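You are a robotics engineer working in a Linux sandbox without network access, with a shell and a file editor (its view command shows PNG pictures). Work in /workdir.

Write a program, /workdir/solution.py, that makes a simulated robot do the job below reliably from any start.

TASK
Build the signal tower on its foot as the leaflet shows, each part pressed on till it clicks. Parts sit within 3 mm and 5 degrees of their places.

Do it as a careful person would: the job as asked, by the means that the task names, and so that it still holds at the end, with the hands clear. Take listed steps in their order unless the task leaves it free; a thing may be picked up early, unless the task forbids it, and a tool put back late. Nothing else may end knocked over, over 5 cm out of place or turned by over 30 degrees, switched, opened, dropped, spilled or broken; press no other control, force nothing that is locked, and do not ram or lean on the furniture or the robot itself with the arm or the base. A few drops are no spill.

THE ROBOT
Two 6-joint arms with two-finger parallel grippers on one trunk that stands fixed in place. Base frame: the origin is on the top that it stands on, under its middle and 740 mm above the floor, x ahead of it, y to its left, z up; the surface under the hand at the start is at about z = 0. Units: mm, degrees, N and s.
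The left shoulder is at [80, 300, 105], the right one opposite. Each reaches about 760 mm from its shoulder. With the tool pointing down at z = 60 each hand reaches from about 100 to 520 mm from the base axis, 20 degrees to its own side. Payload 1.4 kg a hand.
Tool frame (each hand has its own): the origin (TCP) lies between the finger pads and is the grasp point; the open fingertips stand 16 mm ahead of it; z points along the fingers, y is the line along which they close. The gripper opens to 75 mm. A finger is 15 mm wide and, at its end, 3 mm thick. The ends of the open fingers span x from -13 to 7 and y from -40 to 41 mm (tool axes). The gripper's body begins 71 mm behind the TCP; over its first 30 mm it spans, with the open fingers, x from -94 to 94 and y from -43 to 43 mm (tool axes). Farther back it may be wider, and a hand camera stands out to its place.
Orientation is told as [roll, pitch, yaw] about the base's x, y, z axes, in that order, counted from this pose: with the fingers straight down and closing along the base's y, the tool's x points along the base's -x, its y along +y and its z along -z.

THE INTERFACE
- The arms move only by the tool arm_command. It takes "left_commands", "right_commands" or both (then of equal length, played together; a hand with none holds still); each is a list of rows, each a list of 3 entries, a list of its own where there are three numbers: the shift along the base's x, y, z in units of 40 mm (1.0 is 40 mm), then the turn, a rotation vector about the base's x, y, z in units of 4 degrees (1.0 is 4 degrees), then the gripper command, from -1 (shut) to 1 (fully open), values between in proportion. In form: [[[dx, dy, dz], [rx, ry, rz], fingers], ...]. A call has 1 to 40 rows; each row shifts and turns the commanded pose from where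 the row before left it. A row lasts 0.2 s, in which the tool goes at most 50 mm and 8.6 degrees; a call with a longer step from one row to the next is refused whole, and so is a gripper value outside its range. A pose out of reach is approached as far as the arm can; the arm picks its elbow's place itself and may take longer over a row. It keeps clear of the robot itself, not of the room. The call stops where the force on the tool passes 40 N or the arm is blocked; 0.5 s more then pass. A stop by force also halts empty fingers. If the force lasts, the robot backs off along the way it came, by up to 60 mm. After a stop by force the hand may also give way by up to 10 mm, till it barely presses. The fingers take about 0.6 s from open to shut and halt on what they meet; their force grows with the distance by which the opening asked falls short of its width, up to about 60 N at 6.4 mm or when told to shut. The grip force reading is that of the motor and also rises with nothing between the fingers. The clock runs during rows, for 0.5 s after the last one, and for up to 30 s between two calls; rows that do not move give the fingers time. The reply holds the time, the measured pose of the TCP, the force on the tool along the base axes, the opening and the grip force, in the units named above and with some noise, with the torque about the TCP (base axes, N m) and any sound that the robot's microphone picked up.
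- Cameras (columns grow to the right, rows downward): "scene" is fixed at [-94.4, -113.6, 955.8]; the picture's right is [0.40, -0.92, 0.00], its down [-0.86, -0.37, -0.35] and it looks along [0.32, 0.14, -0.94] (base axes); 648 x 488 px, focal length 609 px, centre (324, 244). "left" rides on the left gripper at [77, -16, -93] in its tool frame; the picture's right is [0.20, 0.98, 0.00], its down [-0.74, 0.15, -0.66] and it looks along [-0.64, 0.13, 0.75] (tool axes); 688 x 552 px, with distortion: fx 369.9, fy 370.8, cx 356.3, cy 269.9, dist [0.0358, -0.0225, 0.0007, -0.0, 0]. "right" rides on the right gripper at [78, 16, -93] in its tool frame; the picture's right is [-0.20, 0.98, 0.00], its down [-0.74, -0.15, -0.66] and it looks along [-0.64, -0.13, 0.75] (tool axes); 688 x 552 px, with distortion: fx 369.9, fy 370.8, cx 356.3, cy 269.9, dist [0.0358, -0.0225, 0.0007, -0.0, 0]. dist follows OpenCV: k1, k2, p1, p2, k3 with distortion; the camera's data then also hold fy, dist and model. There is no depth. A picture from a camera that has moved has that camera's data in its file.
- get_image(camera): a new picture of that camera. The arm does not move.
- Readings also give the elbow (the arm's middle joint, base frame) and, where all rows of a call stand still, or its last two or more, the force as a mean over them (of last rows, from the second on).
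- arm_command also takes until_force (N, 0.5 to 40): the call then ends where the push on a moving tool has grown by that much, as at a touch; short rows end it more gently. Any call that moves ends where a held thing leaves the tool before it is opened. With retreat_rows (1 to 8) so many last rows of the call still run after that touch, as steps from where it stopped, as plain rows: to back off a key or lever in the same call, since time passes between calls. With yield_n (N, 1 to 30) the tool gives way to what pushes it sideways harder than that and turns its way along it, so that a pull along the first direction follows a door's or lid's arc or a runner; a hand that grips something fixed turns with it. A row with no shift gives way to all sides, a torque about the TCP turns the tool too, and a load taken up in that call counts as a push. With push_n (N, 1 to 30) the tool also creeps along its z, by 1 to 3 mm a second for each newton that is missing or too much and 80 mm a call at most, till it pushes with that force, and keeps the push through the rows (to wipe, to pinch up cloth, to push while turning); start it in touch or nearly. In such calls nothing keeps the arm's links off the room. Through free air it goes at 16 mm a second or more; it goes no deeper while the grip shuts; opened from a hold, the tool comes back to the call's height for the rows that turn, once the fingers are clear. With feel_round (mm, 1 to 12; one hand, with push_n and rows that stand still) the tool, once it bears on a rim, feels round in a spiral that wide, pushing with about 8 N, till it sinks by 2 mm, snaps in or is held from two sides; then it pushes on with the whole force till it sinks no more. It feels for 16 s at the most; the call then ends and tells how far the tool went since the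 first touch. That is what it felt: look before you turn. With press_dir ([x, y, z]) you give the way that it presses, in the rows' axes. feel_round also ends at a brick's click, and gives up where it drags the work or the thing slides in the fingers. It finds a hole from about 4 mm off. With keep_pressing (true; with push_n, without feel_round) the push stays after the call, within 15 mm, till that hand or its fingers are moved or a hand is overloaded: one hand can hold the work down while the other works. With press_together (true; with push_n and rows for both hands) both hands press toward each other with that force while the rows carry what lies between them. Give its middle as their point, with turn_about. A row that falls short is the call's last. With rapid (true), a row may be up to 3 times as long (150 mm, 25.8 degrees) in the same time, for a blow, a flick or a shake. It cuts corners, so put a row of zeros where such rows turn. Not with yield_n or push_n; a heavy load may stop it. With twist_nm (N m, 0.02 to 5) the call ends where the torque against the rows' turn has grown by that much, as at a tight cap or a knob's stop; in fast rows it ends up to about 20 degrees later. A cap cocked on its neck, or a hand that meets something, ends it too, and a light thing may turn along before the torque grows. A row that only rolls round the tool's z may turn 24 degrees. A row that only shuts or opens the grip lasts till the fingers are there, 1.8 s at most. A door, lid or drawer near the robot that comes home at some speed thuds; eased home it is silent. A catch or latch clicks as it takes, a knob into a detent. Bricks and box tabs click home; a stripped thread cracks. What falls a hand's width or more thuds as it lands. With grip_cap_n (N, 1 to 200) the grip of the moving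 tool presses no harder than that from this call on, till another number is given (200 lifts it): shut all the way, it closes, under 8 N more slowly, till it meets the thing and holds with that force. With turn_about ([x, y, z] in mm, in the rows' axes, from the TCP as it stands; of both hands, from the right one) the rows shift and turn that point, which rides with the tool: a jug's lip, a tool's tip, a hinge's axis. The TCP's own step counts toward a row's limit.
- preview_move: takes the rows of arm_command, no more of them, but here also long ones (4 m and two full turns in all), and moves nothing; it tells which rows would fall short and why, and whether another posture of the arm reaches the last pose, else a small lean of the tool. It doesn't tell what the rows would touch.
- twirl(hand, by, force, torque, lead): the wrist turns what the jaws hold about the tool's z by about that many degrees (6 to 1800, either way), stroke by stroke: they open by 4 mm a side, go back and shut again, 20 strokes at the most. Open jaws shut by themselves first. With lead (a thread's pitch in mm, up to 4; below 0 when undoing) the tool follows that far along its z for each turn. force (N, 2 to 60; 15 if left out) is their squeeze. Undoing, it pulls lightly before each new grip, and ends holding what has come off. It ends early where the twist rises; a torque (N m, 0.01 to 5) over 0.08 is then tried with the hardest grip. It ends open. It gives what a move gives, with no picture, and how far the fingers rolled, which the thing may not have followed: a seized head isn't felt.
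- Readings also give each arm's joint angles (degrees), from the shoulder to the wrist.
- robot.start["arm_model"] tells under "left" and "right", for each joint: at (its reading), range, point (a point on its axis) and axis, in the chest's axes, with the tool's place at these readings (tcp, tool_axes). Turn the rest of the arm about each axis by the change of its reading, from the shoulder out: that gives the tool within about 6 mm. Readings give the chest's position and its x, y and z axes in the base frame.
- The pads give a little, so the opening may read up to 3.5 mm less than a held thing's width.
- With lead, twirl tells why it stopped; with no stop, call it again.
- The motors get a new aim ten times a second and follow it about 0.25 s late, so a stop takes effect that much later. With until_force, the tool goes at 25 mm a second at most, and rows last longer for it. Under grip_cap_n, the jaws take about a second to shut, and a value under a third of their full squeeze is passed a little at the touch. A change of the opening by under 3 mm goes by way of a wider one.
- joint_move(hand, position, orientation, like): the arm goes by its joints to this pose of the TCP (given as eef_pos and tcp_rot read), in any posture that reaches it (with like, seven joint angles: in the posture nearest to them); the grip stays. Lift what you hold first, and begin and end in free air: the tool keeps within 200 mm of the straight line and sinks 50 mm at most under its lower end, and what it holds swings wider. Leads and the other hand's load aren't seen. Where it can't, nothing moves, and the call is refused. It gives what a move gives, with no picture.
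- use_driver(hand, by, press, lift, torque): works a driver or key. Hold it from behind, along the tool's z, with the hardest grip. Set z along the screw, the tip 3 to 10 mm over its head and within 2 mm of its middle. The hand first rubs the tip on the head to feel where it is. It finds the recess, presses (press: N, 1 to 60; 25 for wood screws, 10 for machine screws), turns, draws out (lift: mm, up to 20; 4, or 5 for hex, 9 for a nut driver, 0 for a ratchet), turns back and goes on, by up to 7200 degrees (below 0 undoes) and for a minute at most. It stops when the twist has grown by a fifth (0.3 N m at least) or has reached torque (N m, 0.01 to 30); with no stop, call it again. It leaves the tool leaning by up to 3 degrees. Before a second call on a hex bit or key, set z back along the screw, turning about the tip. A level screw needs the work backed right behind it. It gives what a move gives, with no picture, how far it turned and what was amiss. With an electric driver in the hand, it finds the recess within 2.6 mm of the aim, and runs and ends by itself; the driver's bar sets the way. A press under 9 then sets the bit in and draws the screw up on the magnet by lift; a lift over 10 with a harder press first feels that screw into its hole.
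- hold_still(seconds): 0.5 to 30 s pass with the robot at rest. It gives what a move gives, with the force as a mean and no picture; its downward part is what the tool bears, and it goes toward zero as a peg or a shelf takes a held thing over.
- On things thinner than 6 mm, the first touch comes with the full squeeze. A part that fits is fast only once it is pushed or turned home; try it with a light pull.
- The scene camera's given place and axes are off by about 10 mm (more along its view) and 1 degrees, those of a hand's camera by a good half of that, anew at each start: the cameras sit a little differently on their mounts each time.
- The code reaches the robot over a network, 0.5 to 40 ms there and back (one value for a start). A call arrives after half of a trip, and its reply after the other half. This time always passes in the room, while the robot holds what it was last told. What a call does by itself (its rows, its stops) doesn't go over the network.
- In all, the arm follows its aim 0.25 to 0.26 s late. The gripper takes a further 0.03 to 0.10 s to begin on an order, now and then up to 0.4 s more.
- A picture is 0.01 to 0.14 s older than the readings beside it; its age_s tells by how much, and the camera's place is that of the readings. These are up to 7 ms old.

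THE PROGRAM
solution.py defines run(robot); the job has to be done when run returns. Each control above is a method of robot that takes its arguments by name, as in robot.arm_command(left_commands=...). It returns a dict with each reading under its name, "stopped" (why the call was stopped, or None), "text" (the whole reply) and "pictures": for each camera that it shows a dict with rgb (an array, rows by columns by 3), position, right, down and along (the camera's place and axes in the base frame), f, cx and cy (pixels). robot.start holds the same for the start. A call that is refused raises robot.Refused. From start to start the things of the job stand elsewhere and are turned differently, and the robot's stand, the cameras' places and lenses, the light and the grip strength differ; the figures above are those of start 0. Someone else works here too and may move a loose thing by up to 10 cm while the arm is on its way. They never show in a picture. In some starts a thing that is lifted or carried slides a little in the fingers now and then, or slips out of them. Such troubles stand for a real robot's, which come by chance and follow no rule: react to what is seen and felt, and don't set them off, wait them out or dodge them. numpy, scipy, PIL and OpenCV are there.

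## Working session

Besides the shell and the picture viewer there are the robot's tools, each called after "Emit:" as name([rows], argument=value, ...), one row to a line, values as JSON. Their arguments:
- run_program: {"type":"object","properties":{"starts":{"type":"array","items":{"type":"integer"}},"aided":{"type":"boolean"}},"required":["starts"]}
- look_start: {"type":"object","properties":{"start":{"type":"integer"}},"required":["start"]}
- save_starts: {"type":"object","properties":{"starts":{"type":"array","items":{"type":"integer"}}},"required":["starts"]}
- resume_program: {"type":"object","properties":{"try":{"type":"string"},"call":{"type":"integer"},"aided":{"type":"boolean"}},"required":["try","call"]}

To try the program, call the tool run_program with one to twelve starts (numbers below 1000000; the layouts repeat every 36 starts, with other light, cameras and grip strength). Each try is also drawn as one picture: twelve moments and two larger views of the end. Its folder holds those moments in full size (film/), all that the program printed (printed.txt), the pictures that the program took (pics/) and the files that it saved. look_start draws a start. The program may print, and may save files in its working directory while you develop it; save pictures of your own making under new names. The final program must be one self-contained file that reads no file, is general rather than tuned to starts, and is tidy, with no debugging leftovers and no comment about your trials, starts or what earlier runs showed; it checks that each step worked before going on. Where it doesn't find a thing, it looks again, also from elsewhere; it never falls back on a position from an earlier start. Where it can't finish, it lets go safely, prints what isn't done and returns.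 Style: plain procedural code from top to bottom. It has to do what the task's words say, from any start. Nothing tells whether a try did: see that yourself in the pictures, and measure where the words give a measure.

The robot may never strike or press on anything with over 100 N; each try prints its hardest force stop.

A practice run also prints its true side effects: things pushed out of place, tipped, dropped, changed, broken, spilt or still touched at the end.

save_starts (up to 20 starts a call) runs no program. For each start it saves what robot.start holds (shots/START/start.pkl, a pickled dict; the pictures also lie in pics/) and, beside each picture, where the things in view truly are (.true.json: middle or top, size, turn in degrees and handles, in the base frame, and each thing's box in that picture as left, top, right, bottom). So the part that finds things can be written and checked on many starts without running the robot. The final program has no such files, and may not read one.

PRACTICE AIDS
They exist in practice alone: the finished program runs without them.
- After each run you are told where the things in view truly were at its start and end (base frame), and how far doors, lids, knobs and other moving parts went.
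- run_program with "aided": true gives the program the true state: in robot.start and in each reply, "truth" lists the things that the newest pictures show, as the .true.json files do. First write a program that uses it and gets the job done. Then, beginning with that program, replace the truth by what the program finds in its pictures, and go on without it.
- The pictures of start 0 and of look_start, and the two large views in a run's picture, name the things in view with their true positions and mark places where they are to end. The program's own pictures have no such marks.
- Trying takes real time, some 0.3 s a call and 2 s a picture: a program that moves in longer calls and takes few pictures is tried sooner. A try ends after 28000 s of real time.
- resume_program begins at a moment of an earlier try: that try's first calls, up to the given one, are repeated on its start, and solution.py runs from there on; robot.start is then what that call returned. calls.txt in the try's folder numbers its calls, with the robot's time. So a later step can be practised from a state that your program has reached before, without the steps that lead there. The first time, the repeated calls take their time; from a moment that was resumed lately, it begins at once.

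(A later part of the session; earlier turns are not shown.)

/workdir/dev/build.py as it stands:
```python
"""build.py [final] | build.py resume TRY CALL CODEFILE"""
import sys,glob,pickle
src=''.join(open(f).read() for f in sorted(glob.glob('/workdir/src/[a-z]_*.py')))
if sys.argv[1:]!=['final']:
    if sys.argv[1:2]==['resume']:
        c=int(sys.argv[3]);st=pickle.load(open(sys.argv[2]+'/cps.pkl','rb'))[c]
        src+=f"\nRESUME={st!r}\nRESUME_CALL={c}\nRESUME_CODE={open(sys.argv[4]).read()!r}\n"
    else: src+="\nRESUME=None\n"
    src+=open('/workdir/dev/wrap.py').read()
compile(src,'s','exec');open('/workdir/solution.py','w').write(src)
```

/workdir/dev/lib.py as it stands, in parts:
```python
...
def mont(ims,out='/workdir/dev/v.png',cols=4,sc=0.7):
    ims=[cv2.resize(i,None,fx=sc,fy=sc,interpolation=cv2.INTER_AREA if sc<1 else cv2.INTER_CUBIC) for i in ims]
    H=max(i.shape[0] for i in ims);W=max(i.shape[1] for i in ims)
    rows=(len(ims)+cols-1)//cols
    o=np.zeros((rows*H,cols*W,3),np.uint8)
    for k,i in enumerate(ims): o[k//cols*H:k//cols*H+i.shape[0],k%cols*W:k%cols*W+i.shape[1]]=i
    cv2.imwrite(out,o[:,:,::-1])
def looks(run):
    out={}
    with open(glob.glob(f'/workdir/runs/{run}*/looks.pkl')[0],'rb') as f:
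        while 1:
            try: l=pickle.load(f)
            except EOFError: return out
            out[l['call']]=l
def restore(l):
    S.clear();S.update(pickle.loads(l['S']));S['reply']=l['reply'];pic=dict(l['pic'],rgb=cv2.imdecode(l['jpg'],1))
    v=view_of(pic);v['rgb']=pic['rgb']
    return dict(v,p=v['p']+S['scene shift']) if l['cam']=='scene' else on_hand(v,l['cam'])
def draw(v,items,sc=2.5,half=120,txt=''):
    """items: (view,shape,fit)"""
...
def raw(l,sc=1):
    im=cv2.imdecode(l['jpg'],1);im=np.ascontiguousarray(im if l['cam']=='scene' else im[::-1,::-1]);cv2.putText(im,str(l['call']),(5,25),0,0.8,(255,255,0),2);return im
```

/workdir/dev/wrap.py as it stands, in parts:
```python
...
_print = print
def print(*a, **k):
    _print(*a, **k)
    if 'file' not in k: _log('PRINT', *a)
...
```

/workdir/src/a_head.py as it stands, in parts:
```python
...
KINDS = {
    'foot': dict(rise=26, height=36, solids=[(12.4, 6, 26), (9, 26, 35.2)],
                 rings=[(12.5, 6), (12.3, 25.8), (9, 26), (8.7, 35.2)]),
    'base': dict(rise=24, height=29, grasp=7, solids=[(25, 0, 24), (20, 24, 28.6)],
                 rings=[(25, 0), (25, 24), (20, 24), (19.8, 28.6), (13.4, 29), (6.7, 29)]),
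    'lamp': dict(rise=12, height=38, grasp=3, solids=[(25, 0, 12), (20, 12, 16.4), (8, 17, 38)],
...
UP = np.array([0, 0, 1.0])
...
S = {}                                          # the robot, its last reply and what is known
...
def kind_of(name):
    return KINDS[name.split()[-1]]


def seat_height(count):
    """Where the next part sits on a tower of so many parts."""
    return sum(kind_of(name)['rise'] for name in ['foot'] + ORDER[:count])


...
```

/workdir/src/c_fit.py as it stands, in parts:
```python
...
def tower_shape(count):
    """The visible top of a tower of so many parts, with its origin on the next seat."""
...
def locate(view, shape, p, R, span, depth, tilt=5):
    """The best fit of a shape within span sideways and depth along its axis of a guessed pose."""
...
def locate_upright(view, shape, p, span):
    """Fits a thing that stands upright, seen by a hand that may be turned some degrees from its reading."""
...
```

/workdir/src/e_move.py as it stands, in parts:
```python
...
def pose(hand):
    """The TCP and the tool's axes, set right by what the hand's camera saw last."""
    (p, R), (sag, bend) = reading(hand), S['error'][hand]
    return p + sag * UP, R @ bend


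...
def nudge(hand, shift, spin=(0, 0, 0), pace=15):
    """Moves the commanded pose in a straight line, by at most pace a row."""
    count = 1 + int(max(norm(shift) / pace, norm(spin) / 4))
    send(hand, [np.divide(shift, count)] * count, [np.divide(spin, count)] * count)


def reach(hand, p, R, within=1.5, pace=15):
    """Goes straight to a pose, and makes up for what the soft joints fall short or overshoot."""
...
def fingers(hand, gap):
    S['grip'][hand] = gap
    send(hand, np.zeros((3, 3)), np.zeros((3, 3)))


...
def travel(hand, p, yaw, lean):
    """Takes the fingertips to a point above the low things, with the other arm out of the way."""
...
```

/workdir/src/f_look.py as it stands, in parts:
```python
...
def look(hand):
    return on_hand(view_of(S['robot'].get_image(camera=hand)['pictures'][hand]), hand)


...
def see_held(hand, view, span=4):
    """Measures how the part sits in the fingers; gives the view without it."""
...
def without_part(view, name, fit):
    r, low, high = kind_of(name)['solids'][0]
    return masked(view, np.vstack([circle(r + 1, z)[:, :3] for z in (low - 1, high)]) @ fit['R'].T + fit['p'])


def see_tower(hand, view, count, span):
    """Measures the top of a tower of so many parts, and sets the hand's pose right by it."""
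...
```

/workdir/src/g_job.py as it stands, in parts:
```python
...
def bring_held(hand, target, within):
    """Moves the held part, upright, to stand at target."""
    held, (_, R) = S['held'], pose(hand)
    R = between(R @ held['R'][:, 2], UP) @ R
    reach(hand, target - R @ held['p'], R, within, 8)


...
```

```bash
cd /workdir; cat > dev/t20.py <<'E'
exec(open('/workdir/dev/lib.py').read())
L=looks('016')
mont([raw(L[c]) for c in (231,236,238,248,256,263,292,294,299,301) if c in L],cols=4,sc=0.7)
print(sorted(L))
E
python3 dev/t20.py; cut -c1-210 runs/016_start6/log.txt | sed -n '1,140p'
```

```text
[1, 2, 5, 7, 8, 11, 14, 16, 19, 21, 23, 26, 31, 50, 52, 55, 58, 60, 62, 66, 71, 84, 88, 90, 93, 95, 97, 99, 102, 104, 106, 111, 129, 133, 135, 138, 140, 142, 145, 153, 155, 158, 163, 170, 172, 174, 177, 179, 181, 183, 185, 188, 191, 198, 203, 218, 221, 224, 231, 236, 238, 248, 250, 253, 256, 263, 265, 270, 272, 278, 283, 288, 292, 294, 299, 301, 309]
[0] SURVEY
[1]    pic scene
[1]   locate (220, 0, 0.5) share 0.77 238 d [42.4,-94.8,0.1] tilt [-0.0,-0.0]
[2]    pic scene
[2]   note yellow lens:1.03[253.0,-296.0] yellow lamp:1.02[326.0,150.0] red lens:1.00[158.0,-194.0] black base:1.00[380.0,29.0] green lamp:1.00[328.0,-210.0] green lens:0.98[257.0,48.0] white cap:0.95[189.0,171
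[2] PARK left
[3]    mv l 7 [-141.8,74.4,67.1] > [257.0,370.2,188.8] [0.1,-19.3,19.7] F [2.5,0.6,1.5] g 74.9
[3] PARK right
[4]    mv r 6 [-130.1,-2.6,59.1] > [268.3,-299.8,189.7] [0.1,-19.4,-0.3] F [1.9,1.3,2.1] g 74.9
[5]    pic scene
[5]   note yellow lamp:1.03[325.0,150.0] yellow lens:1.01[253.0,-296.0] green lamp:0.98[328.0,-210.0] red lens:0.97[158.0,-194.0] green lens:0.97[257.0,48.0] red lamp:0.97[408.0,-78.0] black base:0.97[380.0,29.
[5] TRAVEL right [292.4,-94.8,90.0] 41.4 15
[5] PARK left
[6]    mv r 9 [19.4,200.8,-83.8] > [288.1,-99.6,108.3] [0.1,-15.5,41.4] F [-0.7,-1.1,0.1] g 74.9
[7]    pic right
[7]   locate (70, 18, 3) share 0.77 221 d [-13.2,30.2,9.7] tilt [-3.8,-2.6]
[7]   tower [274.5,-67.9,0.0] sag -8.9 bend [-0.5,4.6,0.1] 
[7] SEARCH ['black base', 'green lamp', 'green lens', 'yellow lamp', 'yellow lens', 'red lamp', 'red lens', 'grey buzzer', 'white cap']
[8]    pic scene
[8]   note red lens:1.04[140.0,-167.0] yellow lens:1.01[236.0,-269.0] black base:1.00[362.0,56.0] green lens:0.98[239.0,75.0] white cap:0.95[168.0,197.0] yellow lamp:0.94[310.0,178.0] green lamp:0.56[310.0,-183
[8] STEP built 0 clicks 0
[8] PICK left black base -39.0 20
[8] TRAVEL left [361.9,55.7,68.0] -39.0 20
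[8] PARK right
[9]    mv r 9 [-18.1,-200.4,81.7] > [270.9,-298.5,187.4] [-0.4,-20.2,0.7] F [1.7,0.0,1.8] g 74.9
[10]    mv l 14 [99.2,-310.1,-105.3] > [355.3,62.6,83.1] [-0.3,-20.4,-38.6] F [-2.5,1.9,-1.2] g 74.9
[11]    pic left
[11]   locate (36, 18.0, 3) share 0.77 230 d [10.3,-23.0,1.4] tilt [-0.8,0.0]
[11]   see_part black base [371.1,32.7,0.0] sag -1.2 bend [0.4,0.6,-0.2]
[12]    mv l 2 [9.9,-25.1,0.0] > [365.2,36.7,83.8] [0.7,-21.2,-39.6] F [-2.4,1.9,-1.7] g 74.9
[13]    mv l 3 [-0.0,0.8,-30.3] > [365.6,37.7,54.3] [0.5,-20.5,-39.2] F [0.4,0.0,1.7] g 74.9
[14]    pic left
[14]   locate (10, 5.0, 3) share 0.71 202 d [-0.1,0.5,0.2] tilt [0.0,0.2]
[14]   see_part black base [371.1,33.4,0.0] sag -1.3 bend [0.3,0.7,-0.1]
[15]    mv l 3 [-0.5,0.5,-30.7] > [365.5,38.9,25.0] [0.5,-20.5,-39.1] F [-0.4,0.1,0.3] g 74.9
[16]    pic left
[16]   locate (8, 4.0, 3) share 0.72 197 d [-0.3,0.6,0.4] tilt [0.1,0.5]
[16]   see_part black base [370.8,34.2,0.0] sag -1.7 bend [-0.2,1.0,0.1]
[17]    mv l 3 [0.0,0.0,0.0] > [365.3,39.2,23.8] [0.5,-20.4,-39.1] F [-3.3,1.1,1.0] g 49.0
[18]    mv l 5 [0.0,0.0,68.0] > [364.4,38.2,89.1] [0.5,-20.2,-39.3] F [0.7,0.2,-2.2] g 49.0
[19]    pic left
[19]   locate (4, 2.0) share 0.74 202 d [0.7,0.3,1.1] tilt [0.1,0.2]
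[19]   held [0.4,0.1,23.4] [-19.1,0.9]
[19] STEP built 0 clicks 0
[19] MOUNT left -59.8
[19] TRAVEL left [274.5,-67.9,68.0] -59.8 20
[19] PARK right
[20]    mv l 6 [-93.8,-99.5,-4.1] > [271.0,-59.6,88.1] [-0.2,-21.0,-59.1] F [0.8,-1.3,2.1] g 49.0
[21]    pic left ('black ter', [273.0, -57.0], 62.0, 1)
[21]   locate (4, 2.0) share 0.79 216 d [0.1,-0.1,-0.1] tilt [-0.3,-0.1]
[21]   held [0.3,0.1,23.6] [-19.1,0.6]
[21]   locate (30, 15.0, 3) share 0.80 131 d [7.8,-23.4,0.1] tilt [-0.5,-0.1]
[21]   tower [281.8,-91.5,0.0] sag -1.8 bend [0.3,1.1,-0.1] off [-6.9,25.2,38.1] tilt [0.7,0.9]
[22]    mv l 5 [6.6,-25.6,-20.0] > [276.9,-85.7,67.3] [0.8,-20.5,-60.0] F [-2.1,4.2,-2.0] g 49.0
[23]    pic left ('black ter', [281.0, -81.0], 41.0, 0)
[23]   locate (4, 2.0) share 0.78 212 d [0.1,-0.0,-0.0] tilt [-0.1,-0.0]
[23]   held [0.3,0.2,23.6] [-19.1,0.5]
[23]   locate (6, 3.0, 3) share 0.77 125 d [-1.9,-0.3,0.3] tilt [-0.1,0.8]
[23]   tower [279.8,-91.2,0.0] sag -2.1 bend [-0.0,1.8,-0.0] off [1.1,-0.6,16.8] tilt [0.1,-0.8]
[24]    mv l 1 [-1.2,0.9,-5.4] > [276.5,-84.4,60.6] [0.6,-21.1,-59.8] F [2.2,-3.8,0.0] g 49.0
[25]    mv l 1 [-0.5,-0.3,0.9] > [276.1,-85.1,61.2] [0.6,-21.2,-59.7] F [0.4,-0.3,-2.8] g 49.0
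[26]    pic left ('black ter', [280.0, -81.0], 34.0, 0)
[26]   locate (4, 2.0) share 0.76 207 d [-0.0,-0.0,0.0] tilt [0.0,-0.0]
[26]   held [0.3,0.1,23.6] [-19.1,0.5]
[26]   locate (6, 3.0, 3) share 0.79 124 d [0.6,-0.6,0.8] tilt [-0.8,0.8]
[26]   tower [280.0,-91.4,0.0] sag -2.7 bend [0.2,2.9,-0.1] off [-0.1,0.3,10.0] tilt [0.7,-0.9]
[27]    mv l 3 [0.0,0.0,-6.0] > [275.9,-84.1,56.2] [0.6,-21.2,-59.7] F [0.3,-1.1,0.1] g 49.0
[28]    mv l 3 [0.0,0.0,0.0] > [276.5,-84.1,56.1] [0.4,-21.2,-59.6] F [0.1,-0.1,-0.2] g 63.7
[28] PRESS left
[29]    mv l 4 [2.2,-5.1,28.7] > [278.9,-91.3,87.8] [0.4,-21.8,-59.8] F [-2.4,3.6,-1.0] g 63.7
[30]    mv l 3 [0.0,0.0,0.0] > [278.1,-90.8,87.1] [0.4,-21.7,-59.6] F [-0.2,0.3,-0.4] g 0.0
[31]    pic left ('black ter', [280.0, -80.0], 27.0, 0)
[31]   locate (6, 3.0, 3) share 0.67 265 d [-0.4,1.4,1.7] tilt [1.2,-1.8]
[31]   tower [280.4,-91.0,0.0] sag -4.5 bend [0.1,0.7,-0.0] 
[32]    mv l 3 [0.5,2.6,-8.1] > [279.0,-88.3,77.5] [0.4,-21.5,-59.3] F [1.3,-3.9,0.3] g 0.0 heard: snap
[33]    mv l 1 [-0.3,0.1,1.0] > [278.7,-88.3,77.6] [0.4,-21.5,-59.4] F [1.5,-3.0,1.2] g 0.0
[34]    mv l 1 [-0.1,0.1,0.9] > [278.4,-88.5,78.0] [0.4,-21.5,-59.4] F [-0.1,0.8,-2.1] g 0.0
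[35]    mv l 1 [0.0,0.0,-1.2] > [278.8,-88.4,77.8] [0.4,-21.5,-59.4] F [-1.7,2.2,-1.1] g 0.0
[36]    mv l 1 [0.0,0.0,-1.2] > [278.9,-88.1,77.1] [0.3,-21.5,-59.3] F [1.3,-4.9,3.2] g 0.0
[37]    mv l 1 [0.0,0.0,-1.2] > [278.8,-88.2,76.9] [0.3,-21.5,-59.3] F [0.6,-1.0,2.3] g 0.0
[38]    mv l 1 [0.0,0.0,-1.2] > [278.4,-88.2,76.7] [0.3,-21.7,-59.3] F [0.7,-1.9,4.7] g 0.0
[39]    mv l 1 [0.0,0.0,-1.2] > [278.2,-88.3,76.5] [0.3,-21.7,-59.4] F [0.8,-2.6,7.4] g 0.0
[40]    mv l 1 [0.0,0.0,-1.2] > [278.3,-88.2,76.2] [0.3,-21.9,-59.4] F [0.6,-2.5,8.4] g 0.0
[41]    mv l 1 [0.0,0.0,-1.2] > [278.5,-88.3,76.0] [0.3,-21.8,-59.3] F [-0.5,-0.6,9.0] g 0.0
[42]    mv l 1 [0.0,0.0,-1.2] > [278.8,-88.0,75.7] [0.3,-21.9,-59.3] F [-0.4,-1.0,12.2] g 0.0
[43]    mv l 1 [0.0,0.0,-1.2] > [278.4,-88.1,75.7] [0.3,-22.0,-59.3] F [0.2,-0.5,11.3] g 0.0
[44]    mv l 1 [0.0,0.0,-1.2] > [278.3,-88.2,75.5] [0.3,-22.1,-59.3] F [-0.5,0.3,14.3] g 0.0
[45]    mv l 1 [0.0,0.0,-1.2] > [278.2,-87.9,75.1] [0.3,-22.1,-59.3] F [-1.8,1.9,13.0] g 0.0
[46]    mv l 1 [0.0,0.0,-1.2] > [278.3,-87.8,74.8] [0.3,-22.1,-59.3] F [-1.4,1.0,16.2] g 0.0
[47]    mv l 5 [0.0,0.0,28.0] > [279.1,-89.2,92.6] [0.3,-21.9,-59.4] F [-1.9,3.0,-1.0] g 0.0
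[47] STEP built 1 clicks 1
[47] PICK right green lamp 25.1 20
[47] TRAVEL right [310.0,-182.8,68.0] 25.1 20
[47] PARK left
[48]    mv l 20 [-21.8,461.0,97.4] > [258.5,373.5,189.6] [0.3,-20.1,19.6] F [1.6,0.0,1.1] g 0.0
[49]    mv r 6 [32.7,112.6,-95.1] > [303.5,-188.1,91.2] [-0.4,-24.4,24.8] F [1.1,0.8,1.7] g 74.9
[50]    pic right ('black ter', [280.0, -80.0], 26.0, 0)
[50]   locate (36, 18.0, 3) share 0.86 224 d [0.3,-3.5,3.1] tilt [-1.0,0.6]
[50]   see_part green lamp [308.9,-185.4,0.0] sag -11.9 bend [-1.4,5.2,0.5]
[51]    mv r 2 [-1.6,-0.5,-18.0] > [300.8,-188.4,73.5] [-1.6,-24.9,25.8] F [1.9,1.0,0.9] g 74.9
[52]    pic right ('black ter', [280.0, -80.0], 26.0, 0)
[52]   locate (10, 5.0, 3) share 0.86 225 d [-0.2,0.7,0.6] tilt [-0.5,0.1]
[52]   see_part green lamp [308.2,-184.6,0.0] sag -12.5 bend [-1.7,5.6,0.6]
[53]    mv r 3 [0.4,0.5,-42.7] > [299.9,-187.8,33.5] [-2.2,-25.8,26.3] F [0.0,-1.0,2.0] g 74.9
[54]    mv r 2 [0.9,-0.0,-1.9] > [301.1,-187.8,30.6] [-2.2,-25.6,26.2] F [-1.7,-0.7,-0.2] g 74.9
[55]    pic right ('black ter', [280.0, -80.0], 26.0, 0)
[55]   locate (8, 4.0, 3) share 0.76 182 d [1.2,-0.1,0.4] tilt [0.2,-0.2]
[55]   see_part green lamp [309.4,-184.8,0.0] sag -12.9 bend [-1.4,5.5,0.5]
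[56]    mv r 3 [0.0,0.0,0.0] > [302.0,-187.3,30.4] [-2.1,-25.7,26.1] F [-0.7,-0.4,0.0] g 47.9
[57]    mv r 5 [0.0,0.0,68.0] > [302.1,-186.1,96.2] [-2.1,-25.8,26.3] F [0.6,-0.7,-1.2] g 47.9
[58]    pic right ('black ter', [280.0, -80.0], 26.0, 0)
[58]   locate (4, 2.0) share 0.76 183 d [0.1,-0.9,0.2] tilt [0.0,0.0]
[58]   held [-2.0,-1.6,19.4] [-19.7,-0.4]
[58] STEP built 1 clicks 1
[58] MOUNT right 47.3
[58] TRAVEL right [274.5,-67.9,83.0] 47.3 20
[58] PARK left
[59]    mv r 8 [-32.9,112.5,15.0] > [270.6,-74.7,113.4] [-1.4,-25.4,47.3] F [-1.0,-0.9,1.4] g 47.9
[60]    pic right ('black ter', [280.0, -80.0], 26.0, 0) ('green lam', [284.0, -84.0], 83.0, 0)
[60]   locate (4, 2.0) share 0.74 175 d [-0.1,-0.1,0.1] tilt [0.1,0.1]
[60]   held [-1.8,-1.6,19.2] [-19.8,-0.4]
[60]   locate (30, 15.0, 3) share 0.75 258 d [-2.4,2.1,-0.0] tilt [1.4,0.7]
[60]   tower [273.3,-65.2,0.0] sag -13.1 bend [-0.9,4.0,0.3] off [4.5,-4.3,33.1] tilt [-0.7,-0.9]
[61]    mv r 3 [-4.3,4.5,-20.0] > [265.8,-69.9,93.5] [-1.6,-24.4,48.0] F [0.4,0.4,1.0] g 47.9
[62]    pic right ('black ter', [280.0, -80.0], 26.0, 0) ('green lam', [280.0, -80.0], 63.0, 1)
[62]   locate (4, 2.0) share 0.76 185 d [-0.0,0.1,-0.0] tilt [0.0,-0.0]
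[62]   held [-1.9,-1.5,19.2] [-19.8,-0.5]
[62]   locate (6, 3.0, 3) share 0.75 206 d [-0.3,0.7,-0.5] tilt [0.1,-0.1]
[62]   tower [273.1,-64.6,0.0] sag -12.6 bend [-0.8,4.0,0.3] off [-0.3,-0.3,13.6] tilt [-0.2,0.0]
[63]    mv r 1 [0.3,0.3,-7.1] > [265.6,-70.5,86.0] [-1.6,-24.3,47.9] F [0.5,0.4,0.8] g 47.9
[64]    mv r 1 [0.4,0.6,0.3] > [265.4,-70.1,85.4] [-1.6,-24.2,48.0] F [-0.5,-2.1,-1.0] g 47.9
[65]    mv r 1 [0.5,0.3,0.7] > [266.2,-69.6,86.0] [-1.6,-24.3,47.9] F [-0.5,-1.8,0.4] g 47.9
[66]    pic right ('black ter', [280.0, -80.0], 26.0, 0) ('green lam', [280.0, -79.0], 55.0, 1)
[66]   locate (4, 2.0) share 0.74 179 d [-0.0,0.0,-0.0] tilt [0.0,0.2]
[66]   held [-1.9,-1.5,19.2] [-20.0,-0.3]
[66]   locate (6, 3.0, 3) share 0.81 193 d [0.3,-0.1,0.4] tilt [-0.1,0.0]
[66]   tower [273.3,-64.7,0.0] sag -13.0 bend [-0.9,4.1,0.3] off [-0.2,0.1,5.6] tilt [-0.0,0.3]
[67]    mv r 1 [0.0,0.0,-1.6] > [266.3,-69.4,86.1] [-1.6,-24.3,48.0] F [0.1,-0.7,0.7] g 47.9
[68]    mv r 3 [0.0,0.0,0.0] > [267.4,-69.2,85.7] [-1.5,-24.3,47.8] F [-1.1,-2.0,-1.0] g 64.1
[68] PRESS right
```

View /workdir/dev/v.png

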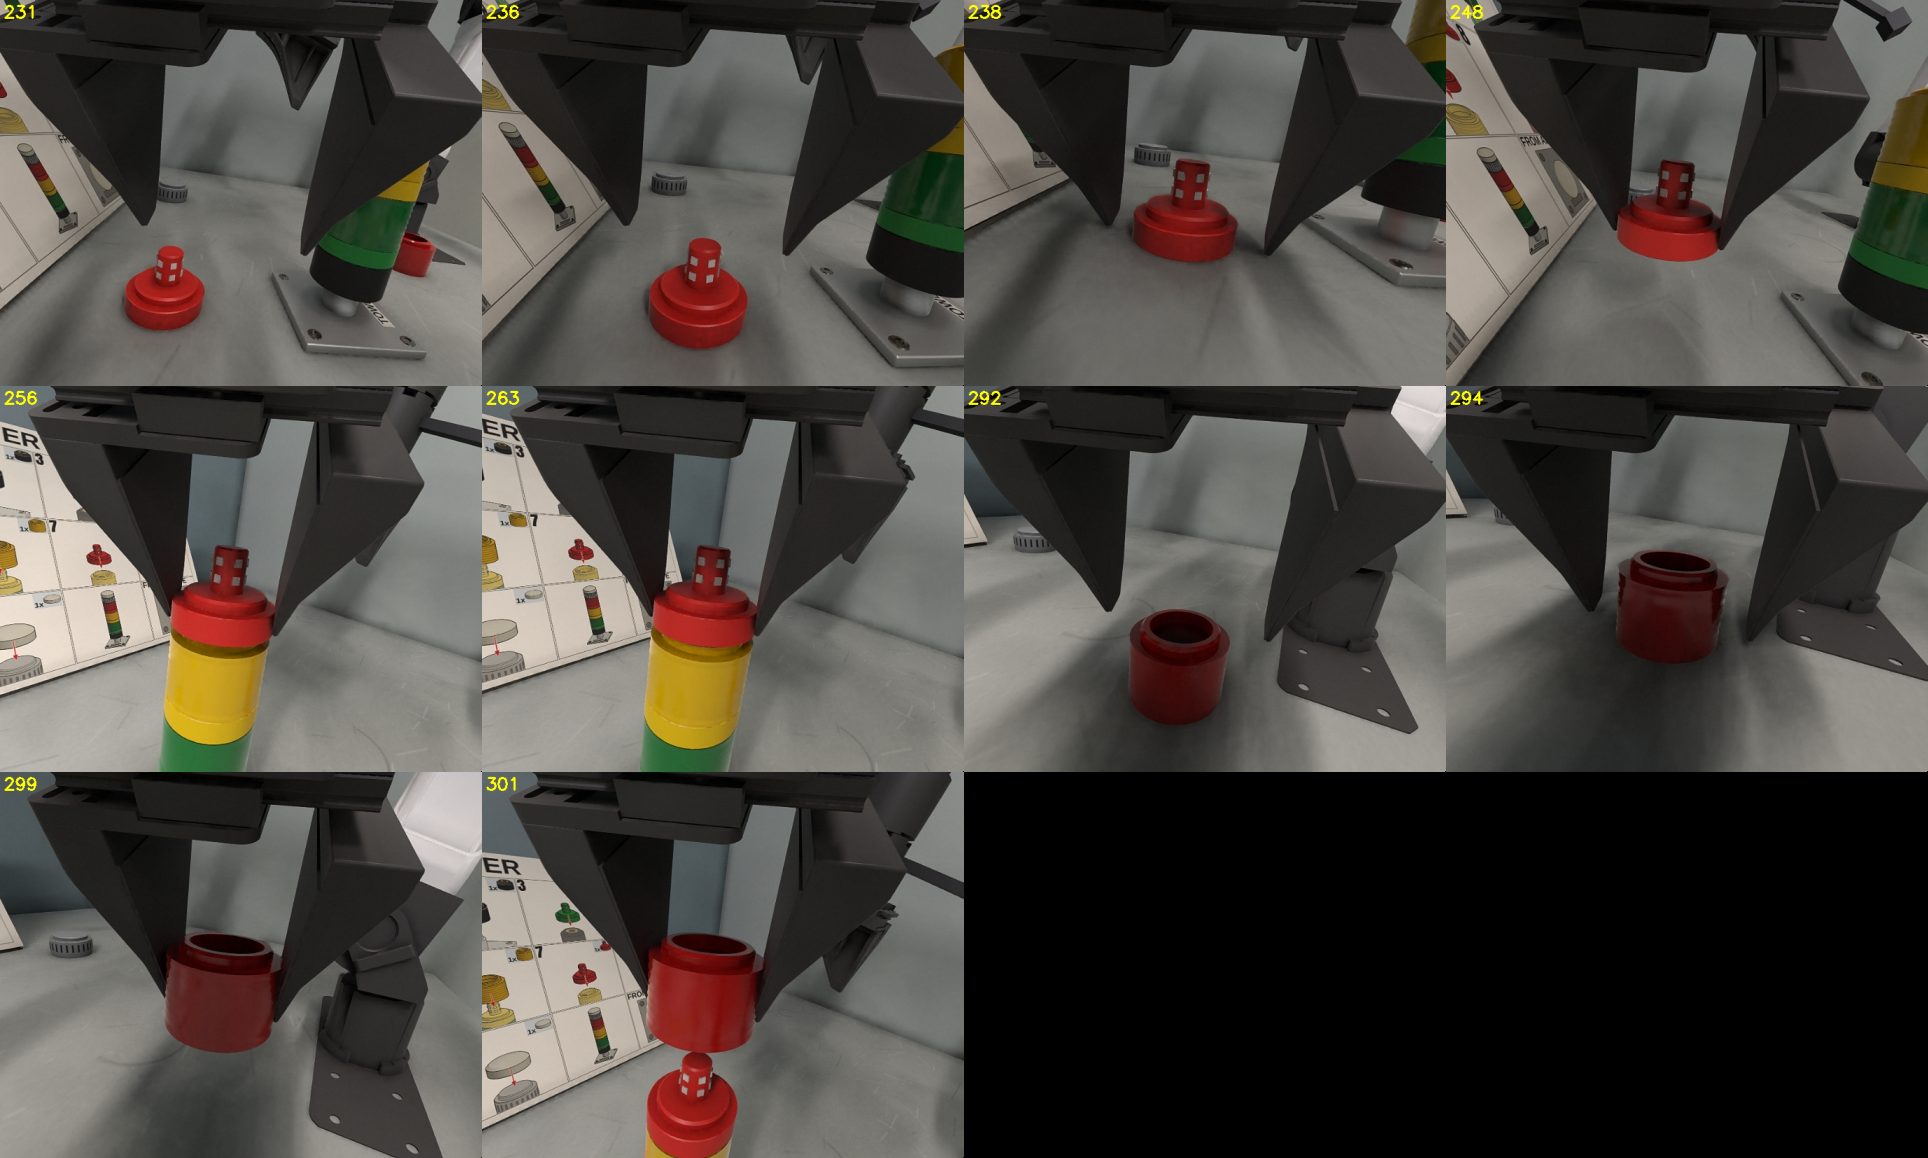

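```bash
cd /workdir; cut -c1-190 runs/016_start6/log.txt | sed -n '/^\[214\]/,/^\[231\]/p' | grep -v TRAVEL; cat > dev/t21.py <<'E'
exec(open('/workdir/dev/lib.py').read())
L=looks('016')
ims=[]
for c in (253,256,263,272,301):
    v=restore(L[c]);h=L[c]['cam'];held=S['held'];p,R=pose(h)
    f=locate(v,kind_of(held['name']),p+R@held['p'],R@held['R'],4,2)
    w=without_part(v,held['name'],f);sh=tower_shape(S['built'])
    g=locate_upright(w,sh,S['foot'][h]+seat_height(S['built'])*UP,6)
    ims.append(draw(v,[(v,kind_of(held['name']),f),(w,sh,g)],sc=2.2,half=150,txt=str(c)))
v=restore(L[294]);f=locate_upright(v,KINDS['lens'],S['parts']['red lens'],8);ims.append(draw(v,[(v,KINDS['lens'],f)],sc=3.3,half=100))
mont(ims,cols=3,sc=1)
E
python3 dev/t21.py
```

```text
[214]    mv r 1 [0.0,0.0,-1.2] > [271.9,-70.6,168.4] [0.0,-24.5,47.6] F [1.2,1.2,3.2] g 32.8
[215]    mv r 1 [0.0,0.0,-1.2] > [272.2,-70.8,168.0] [-0.1,-24.6,47.6] F [1.8,1.1,6.1] g 32.8 heard: snap
[216]    mv r 5 [0.0,0.0,28.0] > [273.4,-70.0,194.9] [-0.1,-25.1,47.6] F [-1.4,-1.9,-1.9] g 32.8
[216] STEP built 5 clicks 5
[216] PICK right red lamp -23.0 20
[216] PARK left
[217]    mv r 21 [109.5,21.8,-95.4] > [380.9,-48.3,100.2] [-0.4,-23.9,-22.4] F [-1.0,-1.4,-0.2] g 74.9
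[218]    pic right ('yellow la', [280.0, -80.0], 94.0, 0) ('yellow le', [280.0, -80.0], 107.0, 0)
[218]   locate (36, 18.0, 3) share 0.88 227 d [-10.6,9.2,-6.4] tilt [0.6,-4.0]
[218]   see_part red lamp [380.3,-48.3,-0.0] sag -9.6 bend [2.6,2.6,-1.1]
[219]    mv r 1 [-7.7,3.0,0.0] > [373.4,-45.7,98.1] [2.2,-22.9,-24.2] F [1.1,1.0,0.1] g 74.9
[220]    mv r 2 [-0.2,0.4,-27.2] > [374.4,-45.5,72.0] [3.3,-22.7,-24.5] F [1.0,1.9,0.9] g 74.9
[221]    pic right ('yellow la', [280.0, -80.0], 94.0, 0) ('yellow le', [280.0, -80.0], 107.0, 0)
[221]   locate (10, 5.0, 3) share 0.82 214 d [0.1,-0.4,2.6] tilt [0.2,0.2]
[221]   see_part red lamp [380.6,-48.5,0.0] sag -12.3 bend [2.4,2.5,-1.0]
[222]    mv r 3 [-0.9,0.0,-41.4] > [372.8,-45.5,32.6] [3.4,-22.5,-24.1] F [-1.4,-0.9,0.1] g 74.9
[223]    mv r 2 [0.5,0.0,-1.4] > [372.9,-45.8,30.7] [3.3,-22.5,-24.1] F [-0.5,-1.1,0.8] g 74.9
[224]    pic right ('yellow la', [280.0, -80.0], 94.0, 0) ('yellow le', [280.0, -80.0], 107.0, 0)
[224]   locate (8, 4.0, 3) share 0.71 170 d [-0.2,-2.5,3.4] tilt [-0.5,1.4]
[224]   see_part red lamp [380.2,-50.6,0.0] sag -15.5 bend [1.4,3.5,-0.6]
[225]    mv r 1 [0.2,-1.8,3.1] > [374.9,-45.9,32.7] [2.0,-23.1,-23.6] F [-2.1,-2.0,-0.6] g 74.9
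[226]    mv r 2 [-1.3,-1.2,0.8] > [374.0,-46.2,32.3] [1.9,-23.0,-23.6] F [3.6,2.5,-0.7] g 74.9
[227]    mv r 2 [-0.6,-1.0,1.0] > [372.3,-47.2,33.3] [1.8,-23.0,-23.5] F [2.6,1.5,-0.2] g 74.9
[228]    mv r 3 [0.0,0.0,0.0] > [371.9,-48.3,36.1] [1.9,-23.7,-23.7] F [0.4,-1.2,1.3] g 0.0
[228] PRINT the fingers did not close on the red lamp
[228] STEP built 5 clicks 5
[228] PICK left red lamp -107.6 35
[228] PARK right
[229]    mv r 16 [-101.9,-251.7,153.9] > [270.8,-299.3,187.2] [-0.1,-20.1,0.1] F [1.9,-0.6,1.4] g 0.0
[230]    mv l 22 [127.6,-410.7,-103.4] > [383.7,-36.9,85.5] [0.0,-37.7,-106.7] F [-3.8,2.3,-1.2] g 74.9
[231]    pic left ('yellow la', [280.0, -80.0], 94.0, 0) ('yellow le', [280.0, -80.0], 107.0, 0)
```

View /workdir/dev/v.png

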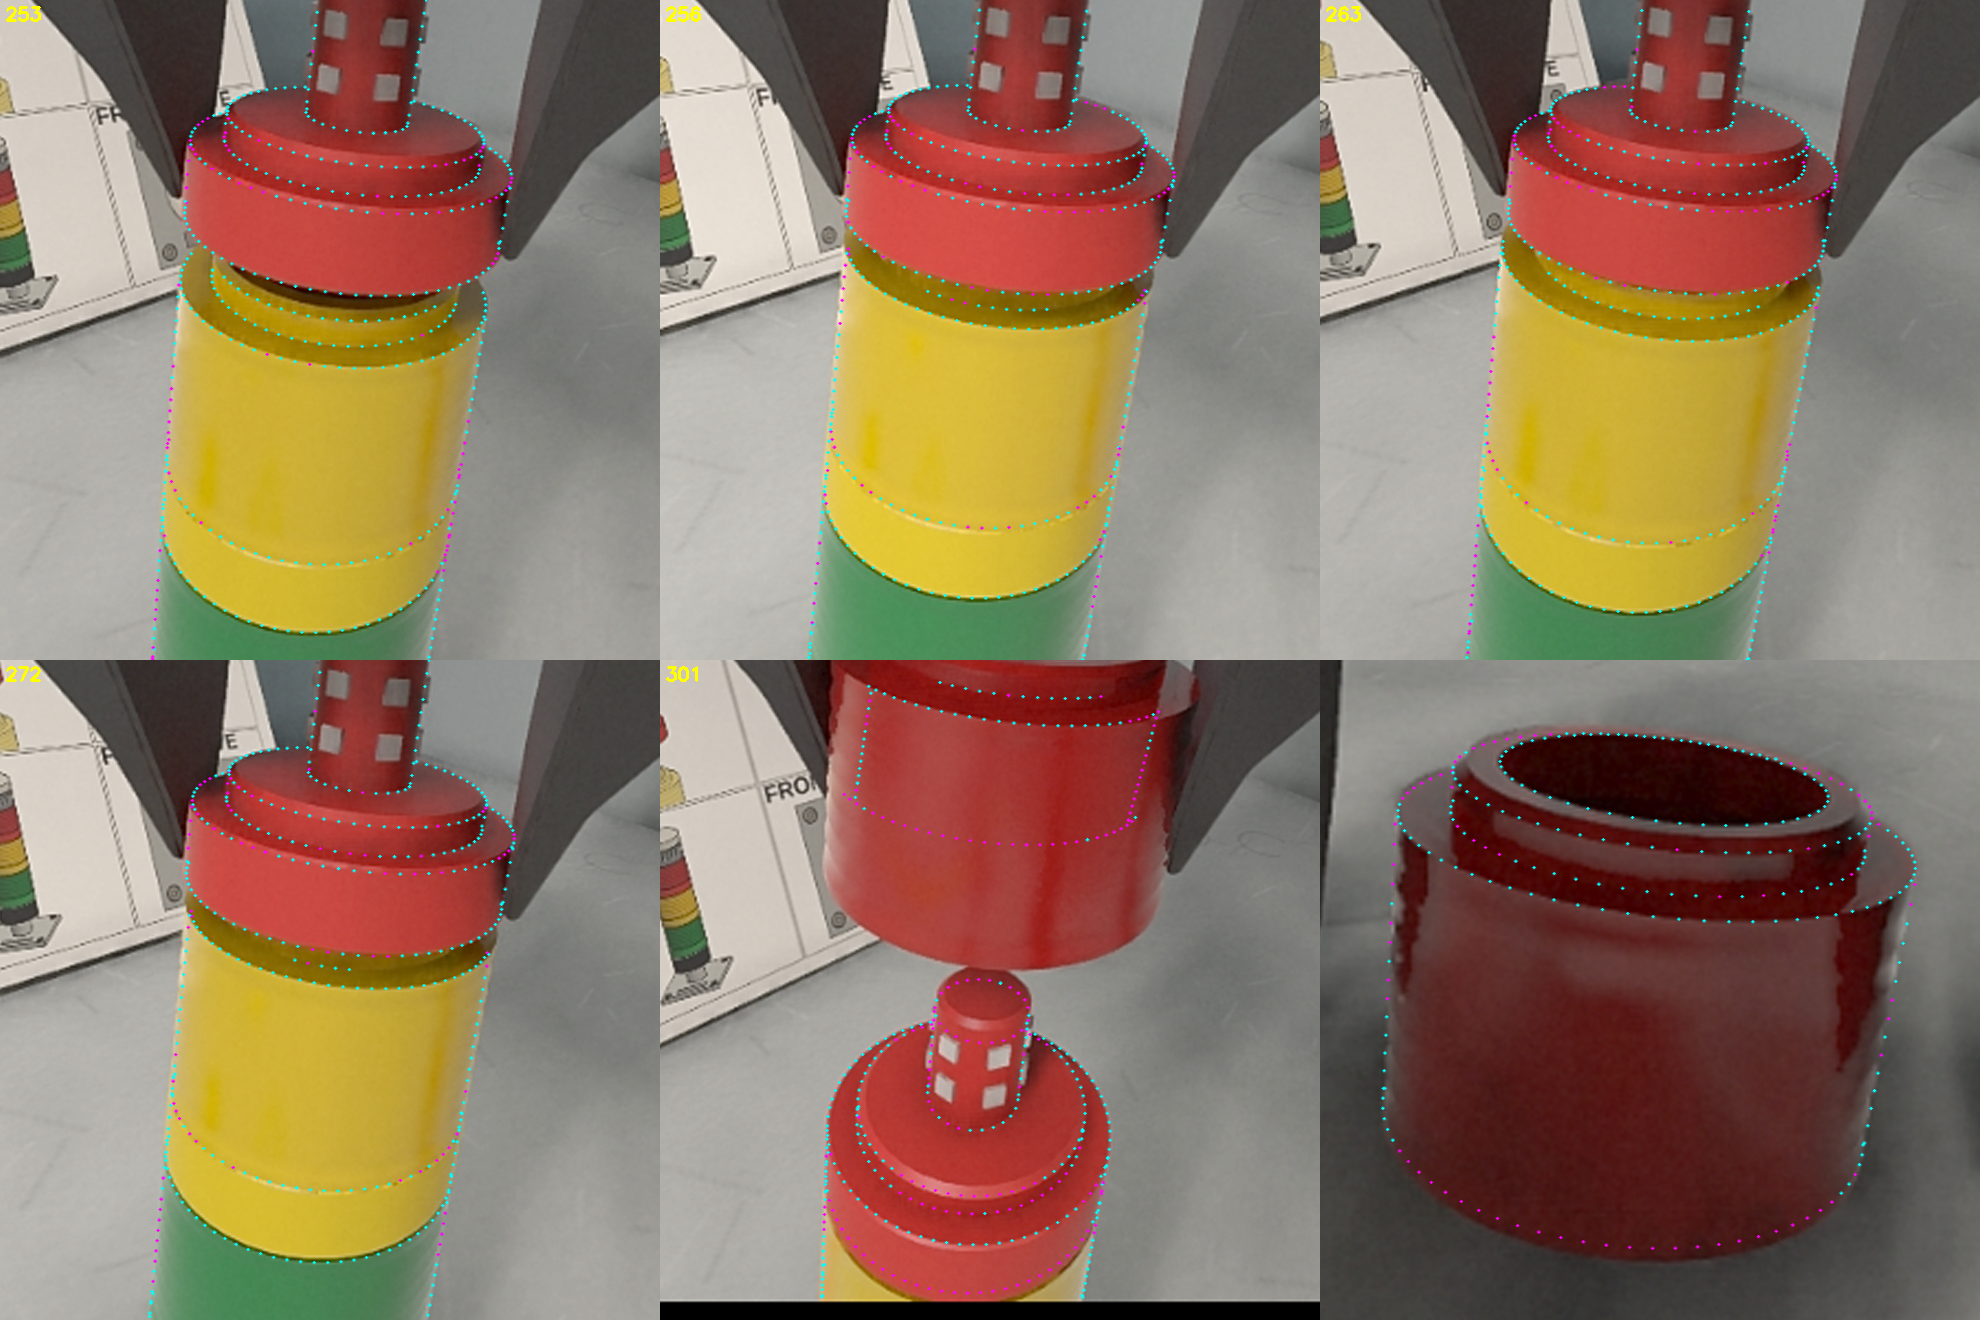

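```bash
cd /workdir; cat > dev/t22.py <<'E'
exec(open('/workdir/dev/lib.py').read())
L=looks('016')
v=restore(L[263]);im=raw(L[263]);a=im[230:400,230:400]
v=restore(L[301]);im=raw(L[301]);b=im[250:420,215:385]
im=raw(L[145]);c=im[220:440,220:440]
im=raw(L[224]);d=im[220:440,220:440]
print([x.shape for x in (a,b)])
mont([raw(L[263])[280:530,220:420],raw(L[301])[210:460,220:420],raw(L[145])[200:450,270:470],raw(L[224])[200:450,270:470]],cols=4,sc=2.5)
im=raw(L[263]).astype(int)
for y in (410,430,450): 
    print(y); print(im[y-2:y+3,240:275].mean(0).round().astype(int).T)
    print(im[y:y+1,365:400].mean(0).round().astype(int).T)
E
python3 -c "
import numpy as np; np.set_printoptions(linewidth=200); exec(open('dev/t22.py').read())"
```

```text
[(170, 170, 3), (170, 170, 3)]
410
[[186 187 186 188 188 187 187 187 187 188 189 189 188 189 188 188 190 189 188 188 189 189 189 188 188 190 189 189 188 189 190 191 191 189 190]
 [156 155 154 155 154 152 152 151 152 152 153 153 153 153 152 152 153 152 151 150 151 152 152 152 152 153 152 152 150 151 152 153 153 152 152]
 [ 77  70  64  61  57  51  47  44  42  40  40  38  37  35  33  32  32  30  29  28  29  29  28  27  27  28  27  27  26  26  27  27  27  25  26]]
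[[149 149 147 144 142 140 138 136 135 133 136 137 135 129 112 103 101 101 101 102 102 102 102 100  97  99 101 101 101 100  97  97  96  96  95]
 [114 116 116 113 113 112 111 110 110 110 114 117 119 119 107 103 102 102 102 103 102 103 103 100  97  99 101 101 101 100  98  98  97  96  95]
 [ 31  36  41  41  44  47  48  48  52  57  67  75  84  94  92  94  97  97  97  97  97  97  97  96  93  94  97  96  96  96  93  92  92  92  91]]
430
[[190 191 190 190 191 189 190 190 189 188 189 188 188 188 188 188 189 188 188 189 189 189 189 189 189 189 189 188 188 188 188 189 189 189 189]
 [158 157 157 155 156 153 154 154 152 151 151 150 150 150 149 150 151 150 150 152 152 152 152 152 152 153 152 151 151 151 151 152 151 152 152]
 [ 71  65  59  54  52  47  44  42  36  31  26  19  12   7   4   4   7  11  15  21  24  26  27  28  27  28  28  26  26  26  27  27  27  27  27]]
[[142 140 139 138 137 132 134 140 142 140 121 113 113 112 113 113 113 113 112 111 111 110 109 109 108 109 108 106 108 110 111 109 107 105 106]
 [113 112 113 111 112 110 113 120 126 128 115 111 113 113 114 113 112 113 113 111 112 111 109 110 108 108 108 106 108 110 111 107 107 106 106]
 [ 46  49  52  53  57  59  66  79  91 103  99 103 107 107 107 107 108 108 107 106 106 106 104 104 103 103 103 101 103 105 105 102 101 100 101]]
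450
[[194 194 194 192 192 192 190 188 188 188 188 188 187 188 187 188 188 189 189 188 190 190 191 191 191 191 191 190 190 191 190 189 189 189 189]
 [157 158 157 156 156 155 153 151 151 149 150 148 148 148 149 149 149 150 151 151 152 153 154 153 153 153 153 153 153 154 153 152 153 152 152]
 [ 50  47  45  44  43  40  34  27  21  13   7   2   1   0   1   2   5  11  16  20  24  26  28  28  28  28  28  28  28  28  26  26  26  25  23]]
[[137 133 131 138 139 135 124 117 114 115 114 114 114 115 114 114 112 112 112 113 113 113 115 114 112 112 110 107 110 109 110 111 109 110 111]
 [113 110 110 119 121 121 115 114 114 114 113 114 114 114 114 115 113 112 113 113 113 113 114 114 113 112 109 107 110 110 110 111 110 110 111]
 [ 59  60  64  77  83  90  97 104 107 108 107 108 108 109 109 109 106 106 107 107 108 107 108 109 107 107 104 103 105 105 104 104 104 105 106]]
```

View /workdir/dev/v.png

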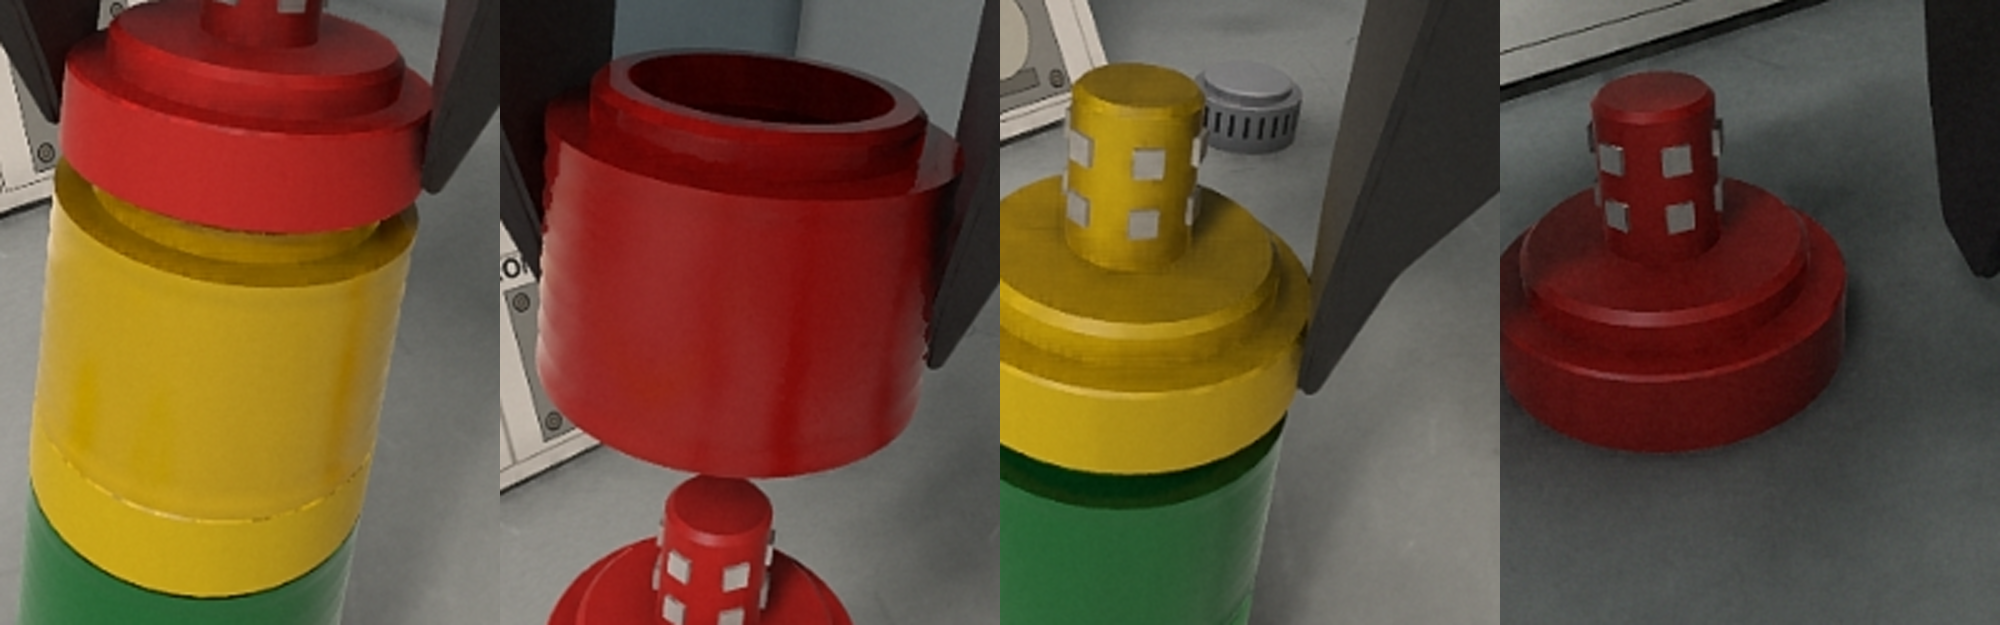

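```bash
cd /workdir; cat > dev/r1.py <<'E'
hand='left'
def tr():
    o=S['robot'].get_image(camera='scene' if 0 else hand)
    t=[x for x in o['truth'] if x['name'].startswith('red lamp')][0]
    return np.array(list(t['centre'][:2])+[t['foot_top_z'][0]])-[280,-80,138], t['tilt']
travel(hand, S['foot'][hand] + 171 * UP, -60.4, 35)
seat = see_tower(hand, see_held(hand, look(hand)), 5, 30)
bring_held(hand, seat + 13 * UP, 1)
seat = see_tower(hand, see_held(hand, look(hand)), 5, 6)
bring_held(hand, seat + 13 * UP, 0.6)
p0,R0=pose(hand);o0,_=tr();_print('ref',o0)
centre=p0-o0
for d in [(2,0),(0,3),(-3,0),(0,-4),(4,0),(0,5),(-6,0)]:
    reach(hand,centre+[d[0],d[1],10],R0,0.6,5)
    reach(hand,centre+[d[0],d[1],7.5],R0,0.6,5)
    a=tr();fingers(hand,64);b=tr();_print(d,'before',a,'after',b, 'clicks',S['clicks'])
    S['held']=None
    if b[1]>20: break
    reach(hand,centre+b[0],R0,0.6,5)
    fingers(hand,0);nudge(hand,10*UP,pace=3)
    o0,_=tr();centre=pose(hand)[0]-o0
E
python3 dev/build.py resume runs/016_start6 248 dev/r1.py
```

```text
(no output)
```

Emit:
resume_program(try="016_start6", call=248, aided=true)

```text
start 6: the program ran to its end; ended at 333 s after 106 calls; force stops 0; side effects: st yellow lens is still touched; st red lamp is still touched; picture: runs/017_start6/film.png
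truly, at the start (base frame, mm): black terminal base middle [367.0, 41.0, 15.0], turned 36.0 degrees; green lamp unit middle [313.0, -193.0, 19.0], turned -72.0 degrees; green lens middle [246.0, 60.0, 19.0], turned 9.0 degrees; yellow lamp unit middle [315.0, 161.0, 19.0], turned 117.0 degrees; yellow lens middle [239.0, -276.0, 19.0], turned 159.0 degrees; red lamp unit middle [390.0, -64.0, 19.0], turned 102.0 degrees; red lens middle [146.0, -176.0, 19.0], turned 25.0 degrees; grey buzzer middle [433.0, -329.0, 14.0], turned 9.0 degrees; white top cap middle [179.0, 181.0, 9.0], turned 164.0 degrees; orange finger pin middle [320.0, 355.0, 24.0], turned -90.0 degrees; orange finger pin middle [320.0, 395.0, 24.0], turned -90.0 degrees; orange finger pin middle [320.0, 435.0, 24.0], turned -90.0 degrees; brass air fitting middle [225.0, 458.0, 20.0], turned -90.0 degrees; leaflet middle [585.0, -92.0, 133.0], turned -91.0 degrees; leaflet middle [549.0, 620.0, 133.0], turned -90.0 degrees
truly, at the end (base frame, mm): black terminal base middle [278.0, -79.0, 43.0], turned 15.0 degrees; green lamp unit middle [274.0, -78.0, 72.0], turned -51.0 degrees; green lens middle [272.0, -80.0, 88.0], turned -7.0 degrees; yellow lamp unit middle [269.0, -84.0, 120.0], turned 83.0 degrees; yellow lens middle [268.0, -85.0, 131.0], turned -133.0 degrees; red lamp unit middle [265.0, -89.0, 163.0], turned 143.0 degrees; red lens middle [146.0, -176.0, 19.0], turned 25.0 degrees; grey buzzer middle [433.0, -329.0, 14.0], turned 9.0 degrees; white top cap middle [179.0, 181.0, 9.0], turned 164.0 degrees; leaflet middle [585.0, -92.0, 133.0], turned -91.0 degrees
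ref [-1.  1. 13.]
(2, 0) before (array([3., 0., 8.]), 1) after (array([0., 0., 2.]), 0) clicks 5
(0, 3) before (array([0., 4., 9.]), 0) after (array([-1.,  5.,  0.]), 6) clicks 5
(-3, 0) before (array([-2.,  0.,  9.]), 6) after (array([0., 0., 2.]), 0) clicks 5
(0, -4) before (array([ 1., -3.,  8.]), 0) after (array([ 2., -5., -1.]), 7) clicks 5
(4, 0) before (array([4., 1., 7.]), 7) after (array([ 5.,  3., -1.]), 7) clicks 5
[327] heard: pop, pop, pop
(0, 5) before (array([0., 6., 9.]), 5) after (array([-2.,  9., -3.]), 11) clicks 2
(-6, 0) before (array([-6.,  0.,  9.]), 11) after (array([-13.,  -6.,  -6.]), 16) clicks 2
[352] heard: snap, snap
END built 5 clicks 4 calls 354 pics 24 real 174 cpu 3
```

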